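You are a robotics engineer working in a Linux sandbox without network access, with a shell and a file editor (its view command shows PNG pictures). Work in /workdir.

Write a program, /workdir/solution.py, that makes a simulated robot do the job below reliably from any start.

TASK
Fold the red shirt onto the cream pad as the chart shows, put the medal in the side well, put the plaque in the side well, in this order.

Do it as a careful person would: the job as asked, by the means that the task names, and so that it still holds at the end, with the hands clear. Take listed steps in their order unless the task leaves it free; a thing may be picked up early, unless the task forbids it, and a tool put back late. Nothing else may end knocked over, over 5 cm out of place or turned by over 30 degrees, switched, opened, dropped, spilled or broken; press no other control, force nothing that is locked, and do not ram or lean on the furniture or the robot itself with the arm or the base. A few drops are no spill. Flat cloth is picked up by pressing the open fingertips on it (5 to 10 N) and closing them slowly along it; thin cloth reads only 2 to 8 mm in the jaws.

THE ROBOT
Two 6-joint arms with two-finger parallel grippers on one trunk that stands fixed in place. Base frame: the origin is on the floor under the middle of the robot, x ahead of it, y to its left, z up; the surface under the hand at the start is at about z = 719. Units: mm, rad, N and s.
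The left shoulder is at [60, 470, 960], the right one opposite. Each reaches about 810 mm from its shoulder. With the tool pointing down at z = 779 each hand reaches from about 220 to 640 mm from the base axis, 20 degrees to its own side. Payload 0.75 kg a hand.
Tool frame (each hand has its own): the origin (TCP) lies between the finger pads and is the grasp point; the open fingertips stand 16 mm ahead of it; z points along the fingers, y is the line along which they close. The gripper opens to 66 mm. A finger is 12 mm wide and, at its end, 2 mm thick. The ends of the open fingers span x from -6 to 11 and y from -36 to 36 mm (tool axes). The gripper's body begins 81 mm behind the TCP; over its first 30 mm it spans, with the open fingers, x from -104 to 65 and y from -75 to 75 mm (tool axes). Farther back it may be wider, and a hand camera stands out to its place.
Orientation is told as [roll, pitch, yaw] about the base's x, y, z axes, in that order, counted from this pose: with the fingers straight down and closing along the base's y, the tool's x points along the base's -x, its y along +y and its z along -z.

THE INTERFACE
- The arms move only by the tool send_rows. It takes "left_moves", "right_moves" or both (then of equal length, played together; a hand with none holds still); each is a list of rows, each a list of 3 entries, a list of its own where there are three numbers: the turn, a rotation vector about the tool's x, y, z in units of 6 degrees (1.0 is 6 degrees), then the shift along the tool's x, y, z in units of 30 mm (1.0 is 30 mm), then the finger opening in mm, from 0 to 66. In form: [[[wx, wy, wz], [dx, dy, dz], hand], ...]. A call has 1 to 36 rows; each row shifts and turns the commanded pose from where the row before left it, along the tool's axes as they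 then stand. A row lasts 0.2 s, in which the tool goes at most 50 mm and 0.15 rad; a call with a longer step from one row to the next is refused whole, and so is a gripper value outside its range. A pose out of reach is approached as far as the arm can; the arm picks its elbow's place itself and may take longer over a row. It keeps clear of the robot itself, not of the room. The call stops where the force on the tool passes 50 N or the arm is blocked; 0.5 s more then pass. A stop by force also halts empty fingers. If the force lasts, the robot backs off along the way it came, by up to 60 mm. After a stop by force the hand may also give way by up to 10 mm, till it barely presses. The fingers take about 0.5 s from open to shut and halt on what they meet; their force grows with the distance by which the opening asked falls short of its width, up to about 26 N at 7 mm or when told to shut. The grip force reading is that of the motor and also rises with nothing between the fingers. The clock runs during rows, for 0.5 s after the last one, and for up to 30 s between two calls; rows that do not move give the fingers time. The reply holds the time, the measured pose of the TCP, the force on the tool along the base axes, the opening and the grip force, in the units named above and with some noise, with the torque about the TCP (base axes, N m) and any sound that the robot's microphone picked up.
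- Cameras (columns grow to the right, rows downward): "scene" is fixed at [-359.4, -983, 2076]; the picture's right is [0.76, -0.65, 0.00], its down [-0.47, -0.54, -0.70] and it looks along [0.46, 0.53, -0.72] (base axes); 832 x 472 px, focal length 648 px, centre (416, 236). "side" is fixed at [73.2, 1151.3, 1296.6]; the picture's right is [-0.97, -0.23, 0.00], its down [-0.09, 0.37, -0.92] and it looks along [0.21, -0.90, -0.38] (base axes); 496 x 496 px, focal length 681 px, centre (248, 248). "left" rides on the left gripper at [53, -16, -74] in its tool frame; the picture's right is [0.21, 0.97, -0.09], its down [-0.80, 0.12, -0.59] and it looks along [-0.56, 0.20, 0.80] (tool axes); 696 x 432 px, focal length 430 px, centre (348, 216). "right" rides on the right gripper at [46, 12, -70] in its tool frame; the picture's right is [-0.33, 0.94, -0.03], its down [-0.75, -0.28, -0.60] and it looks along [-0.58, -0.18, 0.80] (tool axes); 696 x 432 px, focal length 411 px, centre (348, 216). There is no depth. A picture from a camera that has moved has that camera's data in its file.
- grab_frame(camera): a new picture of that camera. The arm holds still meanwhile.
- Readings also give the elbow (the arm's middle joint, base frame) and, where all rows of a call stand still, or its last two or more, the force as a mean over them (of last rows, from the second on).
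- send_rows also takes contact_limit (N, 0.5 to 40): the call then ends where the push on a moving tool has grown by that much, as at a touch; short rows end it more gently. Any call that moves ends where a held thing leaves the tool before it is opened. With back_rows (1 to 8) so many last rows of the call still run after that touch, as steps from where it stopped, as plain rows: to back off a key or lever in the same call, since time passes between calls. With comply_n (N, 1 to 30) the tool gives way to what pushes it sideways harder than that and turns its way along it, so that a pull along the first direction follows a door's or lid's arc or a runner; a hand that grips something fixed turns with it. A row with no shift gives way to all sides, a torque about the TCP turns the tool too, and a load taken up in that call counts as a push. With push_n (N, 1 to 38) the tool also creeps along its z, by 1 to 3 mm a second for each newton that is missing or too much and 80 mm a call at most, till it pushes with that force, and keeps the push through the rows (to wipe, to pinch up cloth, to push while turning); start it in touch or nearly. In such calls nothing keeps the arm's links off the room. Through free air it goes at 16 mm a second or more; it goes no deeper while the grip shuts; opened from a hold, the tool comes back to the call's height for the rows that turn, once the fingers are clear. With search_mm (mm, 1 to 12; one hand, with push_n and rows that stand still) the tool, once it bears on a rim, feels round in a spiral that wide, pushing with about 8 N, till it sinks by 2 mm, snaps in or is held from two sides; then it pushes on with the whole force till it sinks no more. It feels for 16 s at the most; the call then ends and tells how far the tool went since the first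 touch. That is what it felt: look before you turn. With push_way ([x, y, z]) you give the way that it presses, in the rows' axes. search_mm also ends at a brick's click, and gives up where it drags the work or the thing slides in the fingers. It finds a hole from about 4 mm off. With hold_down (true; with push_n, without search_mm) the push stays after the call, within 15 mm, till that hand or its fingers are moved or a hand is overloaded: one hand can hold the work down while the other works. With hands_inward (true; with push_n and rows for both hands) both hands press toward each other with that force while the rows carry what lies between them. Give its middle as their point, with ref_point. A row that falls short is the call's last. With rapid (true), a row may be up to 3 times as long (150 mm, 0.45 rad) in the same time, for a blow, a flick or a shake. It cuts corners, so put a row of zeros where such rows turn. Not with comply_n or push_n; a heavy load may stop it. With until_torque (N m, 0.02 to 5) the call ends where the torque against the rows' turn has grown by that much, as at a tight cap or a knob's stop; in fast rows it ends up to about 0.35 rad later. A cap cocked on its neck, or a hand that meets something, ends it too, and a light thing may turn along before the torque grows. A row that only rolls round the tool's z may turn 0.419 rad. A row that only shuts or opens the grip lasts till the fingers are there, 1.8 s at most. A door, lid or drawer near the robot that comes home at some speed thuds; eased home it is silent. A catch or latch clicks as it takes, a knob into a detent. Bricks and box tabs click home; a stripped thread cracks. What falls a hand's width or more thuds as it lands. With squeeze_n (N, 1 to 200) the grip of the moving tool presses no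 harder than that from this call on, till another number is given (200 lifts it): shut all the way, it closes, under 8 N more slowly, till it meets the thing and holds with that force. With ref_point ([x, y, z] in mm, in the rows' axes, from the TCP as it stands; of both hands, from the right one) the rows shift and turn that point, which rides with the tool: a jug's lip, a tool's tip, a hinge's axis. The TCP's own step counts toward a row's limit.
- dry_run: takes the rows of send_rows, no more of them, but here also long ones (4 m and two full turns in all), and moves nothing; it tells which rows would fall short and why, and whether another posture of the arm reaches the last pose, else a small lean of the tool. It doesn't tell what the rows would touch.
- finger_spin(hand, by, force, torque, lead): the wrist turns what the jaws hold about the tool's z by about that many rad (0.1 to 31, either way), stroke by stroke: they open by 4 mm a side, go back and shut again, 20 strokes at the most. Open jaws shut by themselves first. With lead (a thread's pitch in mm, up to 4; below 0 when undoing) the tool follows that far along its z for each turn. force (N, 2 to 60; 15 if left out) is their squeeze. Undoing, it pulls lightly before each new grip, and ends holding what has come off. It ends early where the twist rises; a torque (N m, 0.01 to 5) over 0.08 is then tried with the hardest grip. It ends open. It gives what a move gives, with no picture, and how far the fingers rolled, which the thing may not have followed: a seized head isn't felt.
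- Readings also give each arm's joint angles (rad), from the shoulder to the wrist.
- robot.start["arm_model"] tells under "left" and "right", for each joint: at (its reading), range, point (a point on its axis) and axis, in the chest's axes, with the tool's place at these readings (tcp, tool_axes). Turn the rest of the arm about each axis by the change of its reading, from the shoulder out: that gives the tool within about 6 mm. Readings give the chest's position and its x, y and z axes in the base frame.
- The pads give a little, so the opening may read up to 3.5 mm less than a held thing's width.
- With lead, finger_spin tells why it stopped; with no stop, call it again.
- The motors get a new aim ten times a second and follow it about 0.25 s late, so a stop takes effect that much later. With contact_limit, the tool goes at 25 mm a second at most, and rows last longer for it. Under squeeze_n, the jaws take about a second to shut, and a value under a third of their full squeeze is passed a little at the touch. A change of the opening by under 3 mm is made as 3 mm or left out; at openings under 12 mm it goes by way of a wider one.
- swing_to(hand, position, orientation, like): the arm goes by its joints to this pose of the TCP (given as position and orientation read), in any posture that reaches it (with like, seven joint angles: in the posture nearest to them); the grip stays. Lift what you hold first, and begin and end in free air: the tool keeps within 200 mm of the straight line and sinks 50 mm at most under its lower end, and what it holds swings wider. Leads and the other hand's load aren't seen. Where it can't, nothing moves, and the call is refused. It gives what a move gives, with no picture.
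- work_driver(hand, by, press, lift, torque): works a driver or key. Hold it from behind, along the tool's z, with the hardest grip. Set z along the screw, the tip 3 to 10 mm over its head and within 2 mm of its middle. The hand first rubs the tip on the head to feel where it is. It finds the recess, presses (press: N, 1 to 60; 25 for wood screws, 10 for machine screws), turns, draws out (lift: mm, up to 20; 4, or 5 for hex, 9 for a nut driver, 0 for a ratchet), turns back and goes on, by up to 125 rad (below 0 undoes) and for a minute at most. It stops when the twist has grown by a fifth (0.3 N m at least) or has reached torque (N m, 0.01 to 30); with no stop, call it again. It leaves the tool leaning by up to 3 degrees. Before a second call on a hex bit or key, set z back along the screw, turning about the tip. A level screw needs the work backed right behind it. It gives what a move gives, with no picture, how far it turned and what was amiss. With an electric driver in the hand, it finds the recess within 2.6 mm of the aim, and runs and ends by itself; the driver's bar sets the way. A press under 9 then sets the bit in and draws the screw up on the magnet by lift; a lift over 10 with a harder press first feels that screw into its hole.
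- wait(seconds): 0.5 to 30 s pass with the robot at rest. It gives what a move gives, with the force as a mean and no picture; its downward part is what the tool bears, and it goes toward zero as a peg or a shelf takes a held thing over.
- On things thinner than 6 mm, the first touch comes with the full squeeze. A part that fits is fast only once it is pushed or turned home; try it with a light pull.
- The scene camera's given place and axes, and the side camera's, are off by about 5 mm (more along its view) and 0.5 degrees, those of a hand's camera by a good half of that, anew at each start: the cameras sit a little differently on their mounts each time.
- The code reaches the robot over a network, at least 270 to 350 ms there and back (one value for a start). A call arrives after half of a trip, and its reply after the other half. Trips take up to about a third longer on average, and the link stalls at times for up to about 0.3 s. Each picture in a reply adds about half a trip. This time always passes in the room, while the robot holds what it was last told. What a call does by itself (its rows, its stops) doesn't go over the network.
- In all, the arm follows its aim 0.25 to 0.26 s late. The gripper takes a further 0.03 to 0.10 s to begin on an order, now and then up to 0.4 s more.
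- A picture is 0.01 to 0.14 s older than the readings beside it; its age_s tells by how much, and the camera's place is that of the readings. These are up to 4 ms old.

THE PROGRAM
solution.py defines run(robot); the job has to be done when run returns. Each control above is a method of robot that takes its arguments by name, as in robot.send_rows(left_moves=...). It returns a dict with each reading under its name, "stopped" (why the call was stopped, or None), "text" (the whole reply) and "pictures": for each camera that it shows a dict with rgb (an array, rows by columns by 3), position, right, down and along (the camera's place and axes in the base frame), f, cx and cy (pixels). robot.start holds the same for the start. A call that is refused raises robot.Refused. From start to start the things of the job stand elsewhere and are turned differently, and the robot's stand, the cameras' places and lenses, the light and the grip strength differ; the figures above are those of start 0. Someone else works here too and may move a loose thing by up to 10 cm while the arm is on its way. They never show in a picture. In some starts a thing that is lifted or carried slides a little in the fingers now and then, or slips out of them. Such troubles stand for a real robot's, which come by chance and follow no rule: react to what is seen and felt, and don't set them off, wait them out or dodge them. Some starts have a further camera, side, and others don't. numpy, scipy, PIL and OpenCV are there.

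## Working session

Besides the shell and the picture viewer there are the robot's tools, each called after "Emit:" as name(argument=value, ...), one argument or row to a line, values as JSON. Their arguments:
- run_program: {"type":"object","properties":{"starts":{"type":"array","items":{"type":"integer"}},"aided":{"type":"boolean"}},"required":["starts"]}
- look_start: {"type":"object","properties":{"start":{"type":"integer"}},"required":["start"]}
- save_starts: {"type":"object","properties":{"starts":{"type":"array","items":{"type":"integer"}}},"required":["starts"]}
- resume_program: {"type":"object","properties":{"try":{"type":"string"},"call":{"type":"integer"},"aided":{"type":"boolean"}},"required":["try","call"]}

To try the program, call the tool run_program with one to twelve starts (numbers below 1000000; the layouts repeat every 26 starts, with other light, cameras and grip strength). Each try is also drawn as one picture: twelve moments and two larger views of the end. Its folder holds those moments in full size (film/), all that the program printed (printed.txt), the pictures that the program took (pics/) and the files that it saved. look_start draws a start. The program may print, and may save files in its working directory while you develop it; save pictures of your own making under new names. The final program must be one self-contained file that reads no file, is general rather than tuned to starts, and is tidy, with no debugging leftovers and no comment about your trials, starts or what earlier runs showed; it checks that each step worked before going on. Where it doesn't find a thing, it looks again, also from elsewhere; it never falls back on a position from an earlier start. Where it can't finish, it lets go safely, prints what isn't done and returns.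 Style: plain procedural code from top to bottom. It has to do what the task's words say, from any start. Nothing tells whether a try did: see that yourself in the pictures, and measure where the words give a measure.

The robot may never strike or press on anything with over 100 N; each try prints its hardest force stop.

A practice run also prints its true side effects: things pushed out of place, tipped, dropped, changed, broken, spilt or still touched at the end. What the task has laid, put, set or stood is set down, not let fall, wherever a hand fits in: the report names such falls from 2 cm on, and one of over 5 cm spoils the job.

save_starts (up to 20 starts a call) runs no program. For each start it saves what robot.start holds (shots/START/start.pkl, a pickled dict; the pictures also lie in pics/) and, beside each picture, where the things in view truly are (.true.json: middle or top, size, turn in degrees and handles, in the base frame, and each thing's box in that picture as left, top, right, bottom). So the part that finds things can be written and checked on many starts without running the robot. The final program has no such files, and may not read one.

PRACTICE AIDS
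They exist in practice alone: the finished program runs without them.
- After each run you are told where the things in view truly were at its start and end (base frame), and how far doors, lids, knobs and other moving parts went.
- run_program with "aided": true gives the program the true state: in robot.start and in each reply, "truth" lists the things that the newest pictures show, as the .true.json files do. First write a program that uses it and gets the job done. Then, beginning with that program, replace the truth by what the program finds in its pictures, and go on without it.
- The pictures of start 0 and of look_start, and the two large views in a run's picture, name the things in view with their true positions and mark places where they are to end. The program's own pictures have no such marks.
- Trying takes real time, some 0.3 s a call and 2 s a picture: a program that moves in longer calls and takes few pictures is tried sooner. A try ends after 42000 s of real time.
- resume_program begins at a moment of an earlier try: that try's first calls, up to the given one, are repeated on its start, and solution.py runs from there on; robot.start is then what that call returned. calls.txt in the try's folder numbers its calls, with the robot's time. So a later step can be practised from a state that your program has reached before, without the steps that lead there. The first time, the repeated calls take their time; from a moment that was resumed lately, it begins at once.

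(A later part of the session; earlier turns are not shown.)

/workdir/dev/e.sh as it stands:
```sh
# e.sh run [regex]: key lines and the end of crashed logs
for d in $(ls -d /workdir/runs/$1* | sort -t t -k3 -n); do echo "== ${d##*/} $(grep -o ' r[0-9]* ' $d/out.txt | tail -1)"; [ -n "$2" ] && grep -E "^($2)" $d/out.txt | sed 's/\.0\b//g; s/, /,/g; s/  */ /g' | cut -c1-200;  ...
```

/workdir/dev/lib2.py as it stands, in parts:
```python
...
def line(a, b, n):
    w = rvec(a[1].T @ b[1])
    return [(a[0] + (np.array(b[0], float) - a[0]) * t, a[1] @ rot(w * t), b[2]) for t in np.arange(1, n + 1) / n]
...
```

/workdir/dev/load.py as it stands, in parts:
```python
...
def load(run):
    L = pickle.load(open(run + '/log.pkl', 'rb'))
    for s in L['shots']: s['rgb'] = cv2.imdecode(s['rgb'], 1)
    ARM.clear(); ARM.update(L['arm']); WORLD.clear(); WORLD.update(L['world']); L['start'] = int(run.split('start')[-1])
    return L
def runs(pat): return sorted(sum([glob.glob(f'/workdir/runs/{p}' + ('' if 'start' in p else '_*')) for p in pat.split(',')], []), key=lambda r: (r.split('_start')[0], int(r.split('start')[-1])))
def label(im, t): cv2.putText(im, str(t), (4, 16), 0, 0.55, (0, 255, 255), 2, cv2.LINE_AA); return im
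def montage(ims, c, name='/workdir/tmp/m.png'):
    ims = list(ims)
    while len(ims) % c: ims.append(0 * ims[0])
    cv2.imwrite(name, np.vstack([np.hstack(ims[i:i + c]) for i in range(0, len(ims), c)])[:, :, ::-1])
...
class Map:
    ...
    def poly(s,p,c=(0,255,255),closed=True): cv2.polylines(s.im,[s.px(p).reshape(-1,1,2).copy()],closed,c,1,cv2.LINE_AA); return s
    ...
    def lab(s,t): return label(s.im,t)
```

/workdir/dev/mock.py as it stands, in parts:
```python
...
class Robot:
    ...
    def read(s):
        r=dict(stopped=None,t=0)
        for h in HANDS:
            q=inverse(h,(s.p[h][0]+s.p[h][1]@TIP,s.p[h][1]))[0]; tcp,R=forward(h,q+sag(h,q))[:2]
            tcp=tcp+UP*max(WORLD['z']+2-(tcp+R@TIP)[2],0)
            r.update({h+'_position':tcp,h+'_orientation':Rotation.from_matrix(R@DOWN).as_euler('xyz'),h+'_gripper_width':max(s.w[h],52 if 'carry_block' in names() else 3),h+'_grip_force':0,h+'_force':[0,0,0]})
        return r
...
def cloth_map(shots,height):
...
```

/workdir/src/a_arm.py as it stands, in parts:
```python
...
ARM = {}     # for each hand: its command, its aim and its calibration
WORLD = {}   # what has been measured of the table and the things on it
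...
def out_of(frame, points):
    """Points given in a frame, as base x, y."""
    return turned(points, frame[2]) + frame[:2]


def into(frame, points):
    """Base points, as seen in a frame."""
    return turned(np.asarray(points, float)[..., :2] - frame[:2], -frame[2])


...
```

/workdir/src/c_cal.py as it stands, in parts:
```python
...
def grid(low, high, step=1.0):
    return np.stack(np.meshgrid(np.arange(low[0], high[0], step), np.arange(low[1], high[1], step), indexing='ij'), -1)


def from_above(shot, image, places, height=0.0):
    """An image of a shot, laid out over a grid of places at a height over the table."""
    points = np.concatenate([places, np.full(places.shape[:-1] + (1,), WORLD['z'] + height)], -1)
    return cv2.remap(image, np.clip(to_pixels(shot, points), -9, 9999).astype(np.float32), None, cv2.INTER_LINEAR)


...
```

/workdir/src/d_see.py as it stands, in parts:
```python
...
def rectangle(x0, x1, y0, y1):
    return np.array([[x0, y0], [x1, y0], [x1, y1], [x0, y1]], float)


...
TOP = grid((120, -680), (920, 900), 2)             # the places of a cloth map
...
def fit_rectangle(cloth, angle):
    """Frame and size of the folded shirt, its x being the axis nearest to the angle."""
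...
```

View /workdir/tmp/m1.png

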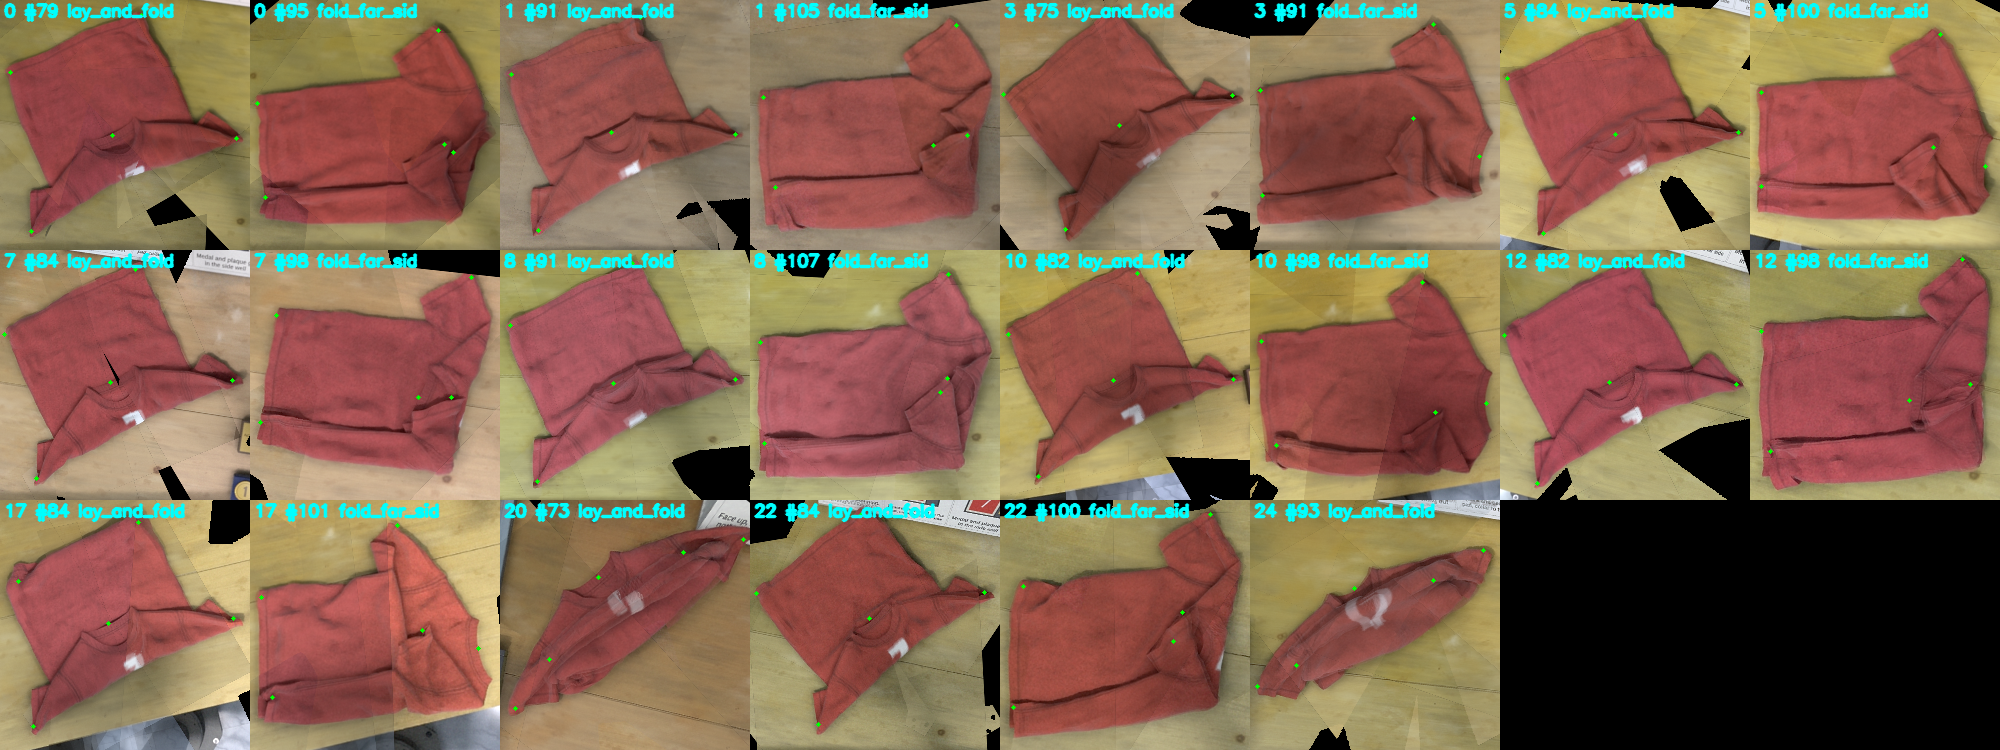

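View /workdir/tmp/m.png

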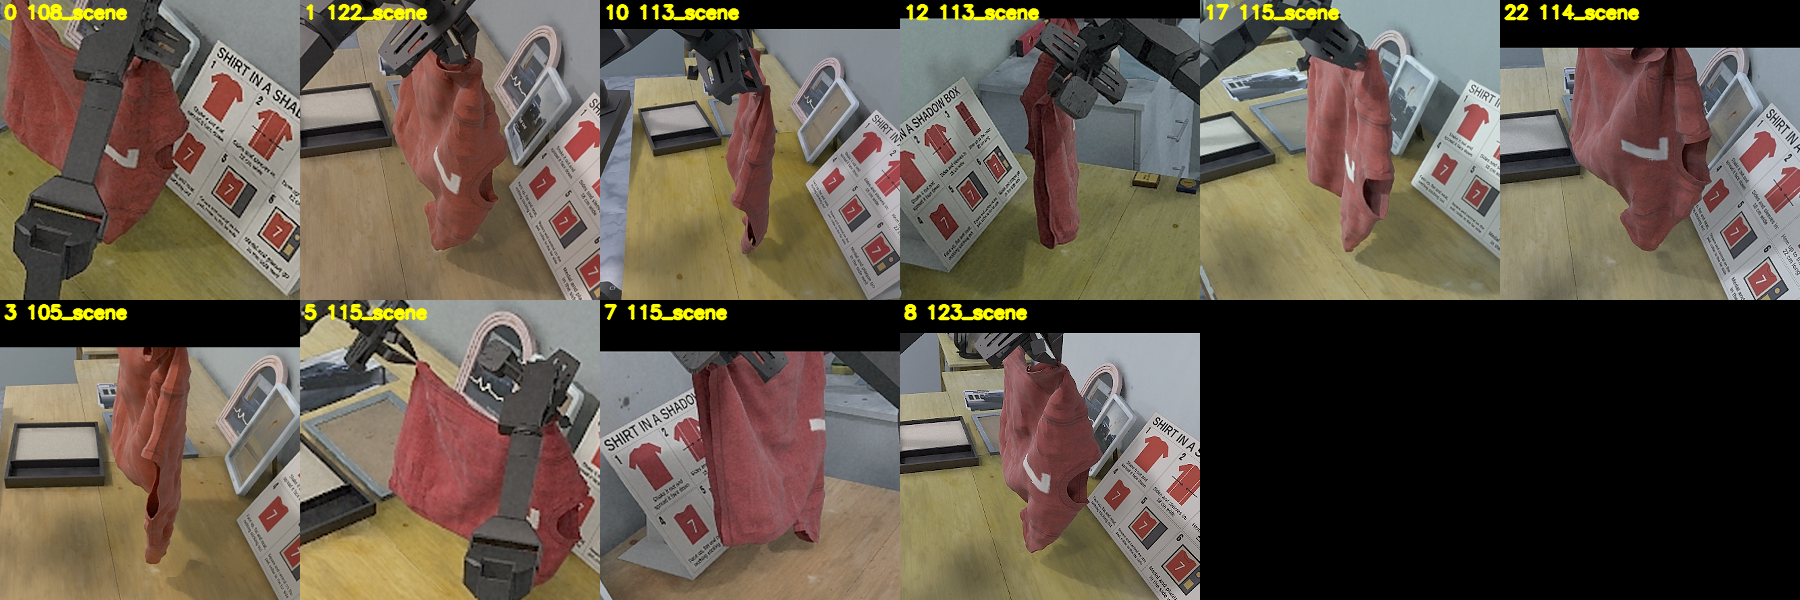

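```bash
cd /workdir && cat > dev/p.py <<'E'
# p.py runs stage-regex cols size: packet views in the fitted frame with the 220x180 target
exec(open('/workdir/dev/load.py').read())
import re
a=sys.argv; ims=[]; S=int(a[4])
for r in runs(a[1]):
    L=load(r); G=[]; last=None
    for s in L['shots']:
        if 'see_cloth' in s['stage']:
            if last is None or last['stage']!=s['stage'] or s['n']-last['n']>4: G.append([])
            G[-1].append(s); last=s
        else: last=None
    G=[g for g in G if re.search(a[2],g[0]['stage'])]
    for g in eval('G['+(a[5] if len(a)>5 else ':')+']'):
        WORLD.update(g[-1]['world']); P=TOP[cloth_map(g,10)[0]]
        if not len(P): continue
        c=(P.min(0)+P.max(0))/2; on=into(WORLD['pad'],c)[1]>-150; h=32 if on else 14
        cl=cloth_map(g,h)[0]; fr,size=fit_rectangle(cl,WORLD['pad'][2]+(0 if on else .5))
        if on: fr=WORLD['pad']
        m=Map(g[:1],c-165,c+165-.01,330/S,h).poly(out_of(fr,rectangle(-110,110,-90,90)))
        ims.append(m.lab('%d #%d %s %dx%d'%(L['start'],g[-1]['n'],g[0]['stage'].split('/')[0][:6],*size)))
montage(ims,int(a[3])); print(len(ims))
E
python3 dev/p.py 045_start3,045_start5 'bring|centre' 3 480; for s in 3 5; do grep -E '^(far|turn|half|hem|square|packet|tow|onpad)' runs/045_start$s/out.txt | sed 's/\.0\b//g; s/, /,/g; s/  */ /g' | cut -c1-150; done
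```

```text
6
far [271.26 5.85 0.14] collar 133.73535710172533 D,B [[ 248.63 0. ]
turn [ 398.6 -167.45 1.69] [409.38 183.85] [480. -90. 0.68] [[209,37],[190,-48],[-143,21],[-86,-55],[-198,20]]
half [483.07 -95.43 0.73] [419.84 186.51] [[217,44],[197,-43],[-138,27],[-83,-50],[-193,29]]
hem 74.92217473568218 start -196.27393628897124 [[114,53],[91,-34],[-46,27],[9,14],[-65,40]]
square [474.92 -85.14 0.71] [205.24 198.87] [[113,43],[90,-43],[54,13],[13,7],[101,23]]
square [431.3 -90.42 -0.38] [208.92 196.21] [[112,47],[86,-36],[51,21],[9,16],[99,28]]
packet [431.05 -90.48 -0.37] [208.77 194.54] [[113,46],[86,-37],[51,20],[10,16],[100,27]]
tow [ 70. -150.] [[164,-307],[84,-343],[102,-278],[70,-251],[141,-310]]
tow [70. 10.] [[184,-137],[114,-190],[123,-124],[89,-102],[165,-146]]
tow [-95.79 86.67] [[101,64],[87,-30],[45,24],[5,16],[90,40]]
onpad [-5.48 0.17] 4.0107045659158045 [209.43 205.1 ] [[101,64],[87,-30],[46,24],[6,16],[91,40]]
far [302.27 122.35 -0.01] collar 100.9537890221555 D,B [[ 234.59 0. ]
turn [399.14 -87.48 1.55] [420.02 177.74] [470. 0. 0.98] [[204,37],[204,-48],[-120,55],[-114,-17],[-211,-6]]
half [472.28 -4.83 1. ] [423.22 179.79] [[204,36],[203,-50],[-121,52],[-115,-20],[-215,-7]]
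hem 6.610928501143292 start -198.59503914969883 [[29,52],[33,-37],[-98,30],[-124,-21],[-159,-7]]
square [437.5 -53.49 1.07] [202.59 196.6 ] [[91,43],[92,-38],[24,19],[19,-6],[98,-12]]
square [438.67 -53.84 -0.32] [204.7 200.33] [[93,43],[96,-39],[28,16],[21,-11],[100,-14]]
packet [439.13 -52.51 -0.34] [204.21 193.85] [[93,44],[97,-38],[27,15],[21,-12],[100,-14]]
tow [ 70. -150.] [[146,-303],[84,-356],[84,-266],[60,-278],[110,-337]]
tow [70. 10.] [[166,-138],[112,-209],[101,-119],[82,-131],[141,-174]]
tow [-83.94 81.35] [[97,24],[101,-66],[34,-1],[27,-22],[98,-16]]
onpad [ -0.34 -14.23] -5.156620156177377 [204.84 199.55] [[98,23],[101,-66],[34,-1],[27,-22],[99,-17]]
```

View /workdir/tmp/m.png

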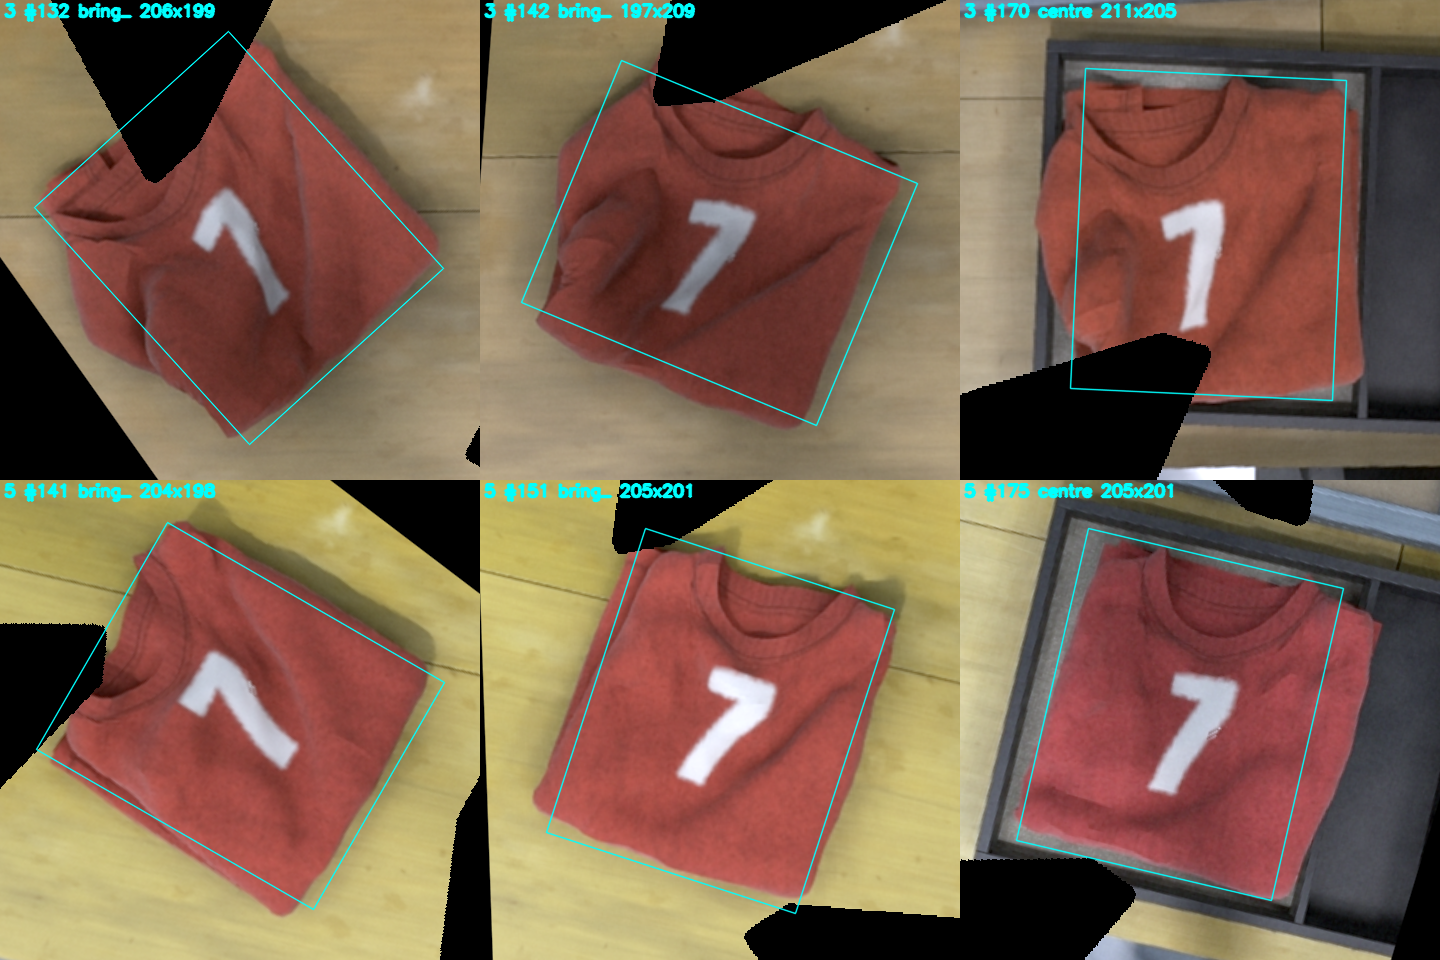

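```bash
cd /workdir && cat > dev/n.py <<'E'
# n.py runs [size]: state after the near fold, in the planned strip frame
exec(open('/workdir/dev/load.py').read())
import re
ims=[]; S=float(sys.argv[2]) if len(sys.argv)>2 else 1.3
for r in runs(sys.argv[1]):
    L=load(r); t=open(r+'/out.txt').read(); m=re.search(r'^strip \[([^\]]*)\]',t,re.M)
    g=[s for s in L['shots'] if 'fold_far_side/see_cloth' in s['stage']]
    if not m or not g: continue
    fr=np.array(m.group(1).split(),float); T=g[0]['truth']['red shirt']; P=np.array(T['own_corners']+[T['neck']])
    v=re.search(r'^variant (.*)',t,re.M)
    print(r[-12:],v and v.group(1),fr,into(fr,P).round().astype(int).tolist())
    WORLD.update(g[-1]['world']); G=grid((-50,-470),(380,40),S); pl=out_of(fr,G); a=0; w=1e-6
    for sh in g:
        k=from_above(sh,ARM[sh['hand']]['clear'].astype(np.float32),pl,8)[...,None]; a=a+k*from_above(sh,(sh['rgb']/ARM[sh['hand']]['cast']).astype(np.float32),pl,8); w=w+k
    im=(255*np.clip(a/w/200,0,1)**.8).astype(np.uint8)
    px=lambda p: tuple(int(v) for v in ((np.array(p)-G[0,0])/S)[::-1])
    for x in (0,85,170): cv2.line(im,px((x,0)),px((x,-422)),(0,255,255),1)
    for p in into(fr,P): cv2.circle(im,px(p),2,(0,255,0),-1)
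    ims.append(label(im[::-1,::-1].copy(),r.split('/')[-1]+' '+(v.group(1)[:22] if v else '')))
montage(ims,int(sys.argv[3]) if len(sys.argv)>3 else 5)
E
python3 dev/n.py 040_start0,040_start3,043_start10,043_start24,044_start10,045_start0,045_start3,045_start5,045_start10,045_start17
```

```text
s/040_start0 None [288.3 125.    0. ] [[51, -7], [220, 2], [349, -307], [133, -309], [117, -370]]
s/040_start3 None [274.6  37.8   0.1] [[63, -9], [234, -18], [339, -310], [139, -323], [111, -416]]
/043_start10 1 [341.9 150.6  -0. ] [[56, 0], [242, -21], [328, -291], [137, -325], [93, -383]]
/043_start24 0 [354.6 143.6  -0.1] [[71, -9], [222, 13], [350, -273], [110, -335], [129, -390]]
/044_start10 10 125 2 lift [341.9 150.6  -0. ] [[57, 1], [239, -21], [328, -302], [132, -314], [119, -364]]
s/045_start0 0 1.5 0.7 70 60 [288.4 125.5   0. ] [[51, -6], [217, 6], [344, -315], [141, -322], [127, -339]]
s/045_start3 3 1.5 0.0 70 60 [274.7  37.8   0.1] [[51, -8], [242, -15], [343, -338], [174, -292], [98, -407]]
s/045_start5 5 0.0 0.0 70 60 [299.6 127.2  -0. ] [[59, -11], [232, -8], [344, -334], [137, -326], [104, -422]]
/045_start10 10 1.5 0.7 40 85 [341.8 150.6  -0. ] [[47, -20], [236, 16], [354, -273], [118, -307], [138, -398]]
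/045_start17 17 1.5 0.0 40 85 [343.1 125.9   0.1] [[49, -1], [222, 5], [326, -237], [142, -266], [105, -358]]
```

View /workdir/tmp/m.png

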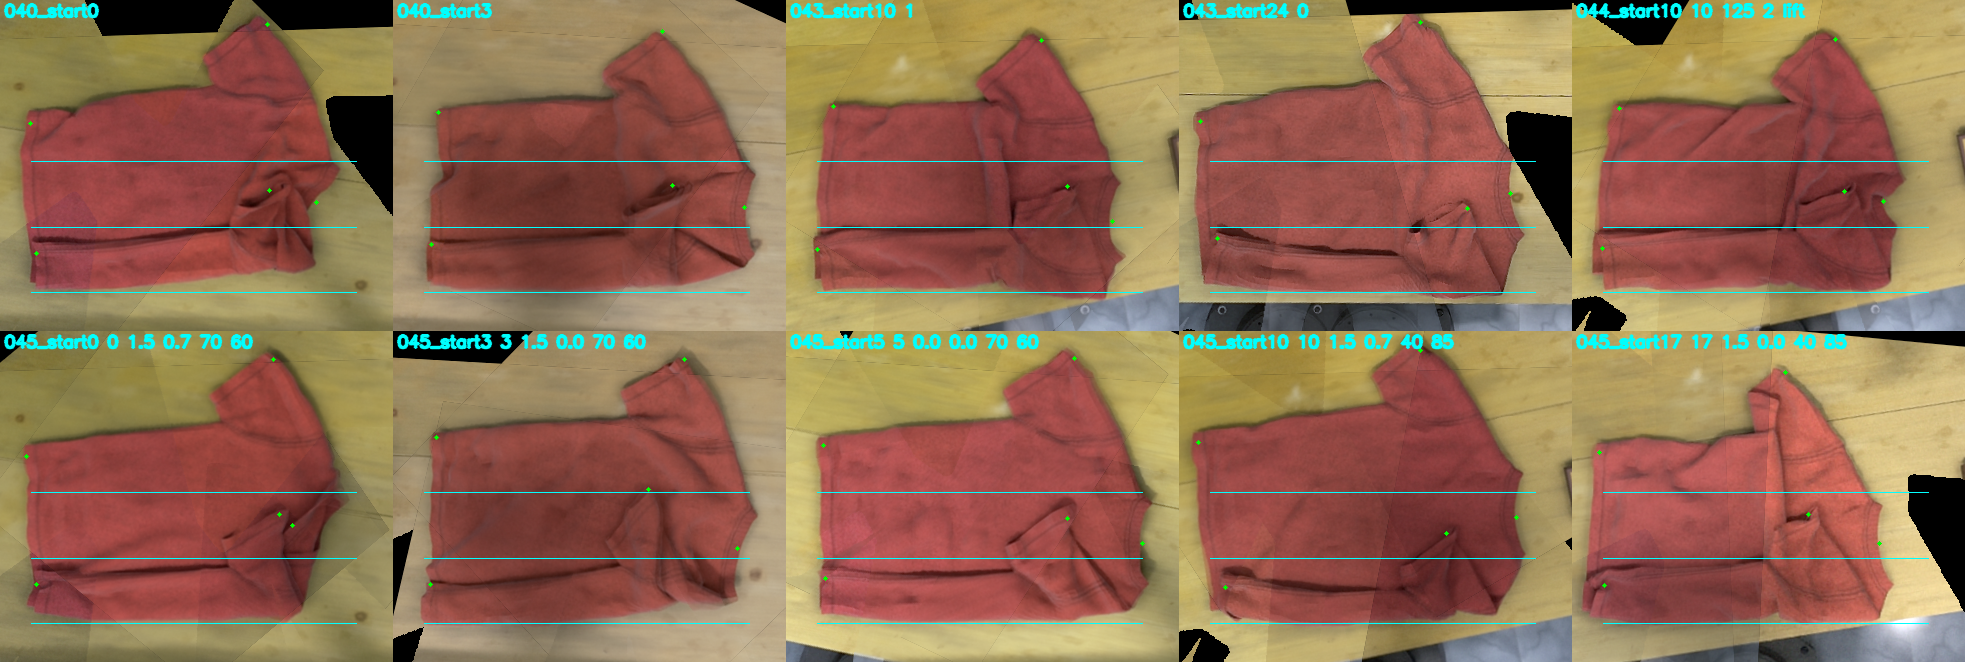

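```bash
cd /workdir && cat > dev/l.py <<'E'
# l.py runs stage-regex [step] [cols]: see_cloth groups in the frame of the first lay
exec(open('/workdir/dev/load.py').read())
import re
ims=[]; a_=sys.argv; S=float(a_[3]) if len(a_)>3 else 1.4
for r in runs(a_[1]):
    L=load(r); t=open(r+'/out.txt').read(); m=re.search(r'^lay1 \[[^\]]*\] \[([^\]]*)\]',t,re.M)
    if not m: continue
    fr=np.array(m.group(1).split(),float); Gs=[]; last=None
    for s in L['shots']:
        if 'see_cloth' in s['stage']:
            if last is None or last['stage']!=s['stage'] or s['n']-last['n']>4: Gs.append([])
            Gs[-1].append(s); last=s
        else: last=None
    for g in [g for g in Gs if re.search(a_[2],g[0]['stage'])]:
        T=g[0]['truth'].get('red shirt'); WORLD.update(g[-1]['world']); G=grid((-130,-490),(370,50),S); pl=out_of(fr,G); a=0; w=1e-6
        for sh in g:
            k=from_above(sh,ARM[sh['hand']]['clear'].astype(np.float32),pl,8)[...,None]; a=a+k*from_above(sh,(sh['rgb']/ARM[sh['hand']]['cast']).astype(np.float32),pl,8); w=w+k
        im=(255*np.clip(a/w/200,0,1)**.8).astype(np.uint8)
        px=lambda p: tuple(int(v) for v in ((np.array(p)-G[0,0])/S)[::-1])
        for x in (-100,0,100,200):
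            for y in (0,-100,-200,-300): cv2.drawMarker(im,px((x,y)),(0,255,255),0,5)
        if T:
            P=np.array(T['own_corners']+[T['neck']])
            if '-p' in a_: print(r[-12:],fr,into(fr,P).round().astype(int).tolist(),'Nz %d top %d'%(P[4,2]-WORLD['z'],T['top_z']-WORLD['z']))
            for p in into(fr,P): cv2.circle(im,px(p),2,(0,255,0),-1)
        ims.append(label(im[::-1,::-1].copy(),'%d #%d %s'%(L['start'],g[-1]['n'],g[0]['stage'][:10])))
montage(ims,int(a_[4]) if len(a_)>4 else 5)
E
python3 dev/l.py 045_start0,045_start1,045_start3,045_start5,045_start7,045_start8,045_start10,045_start12,045_start17,045_start22 lay_and 1.4 5 -p
```

```text
s/045_start0 [278.  110.    0.5] [[319, -96], [306, -387], [-4, -452], [7, 8], [113, -227]] Nz 3 top 27
s/045_start1 [278.  110.    0.5] [[321, -96], [308, -386], [5, -457], [9, -3], [122, -229]] Nz 18 top 32
s/045_start3 [278.  -81.1   0.7] [[326, -81], [316, -378], [8, -458], [18, 4], [114, -231]] Nz 7 top 32
s/045_start5 [290.6 110.    0.5] [[319, -81], [309, -377], [1, -459], [-3, -1], [112, -229]] Nz 21 top 35
s/045_start7 [278.  110.    0.5] [[310, -69], [312, -375], [11, -454], [10, 5], [122, -224]] Nz 6 top 31
s/045_start8 [278.  110.    0.5] [[313, -95], [317, -375], [9, -459], [2, -2], [114, -230]] Nz 30 top 42
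/045_start10 [290.9 110.    0.5] [[305, -80], [296, -379], [6, -459], [11, -1], [119, -232]] Nz 3 top 23
/045_start12 [278.  110.    0.5] [[307, -70], [325, -354], [7, -451], [6, 5], [126, -220]] Nz 8 top 25
/045_start17 [321.6 108.6   0.5] [[286, -109], [275, -379], [14, -454], [16, 4], [127, -228]] Nz 6 top 39
/045_start22 [278.  -79.1   0.7] [[318, -82], [302, -364], [3, -459], [15, -3], [119, -233]] Nz 25 top 38
```

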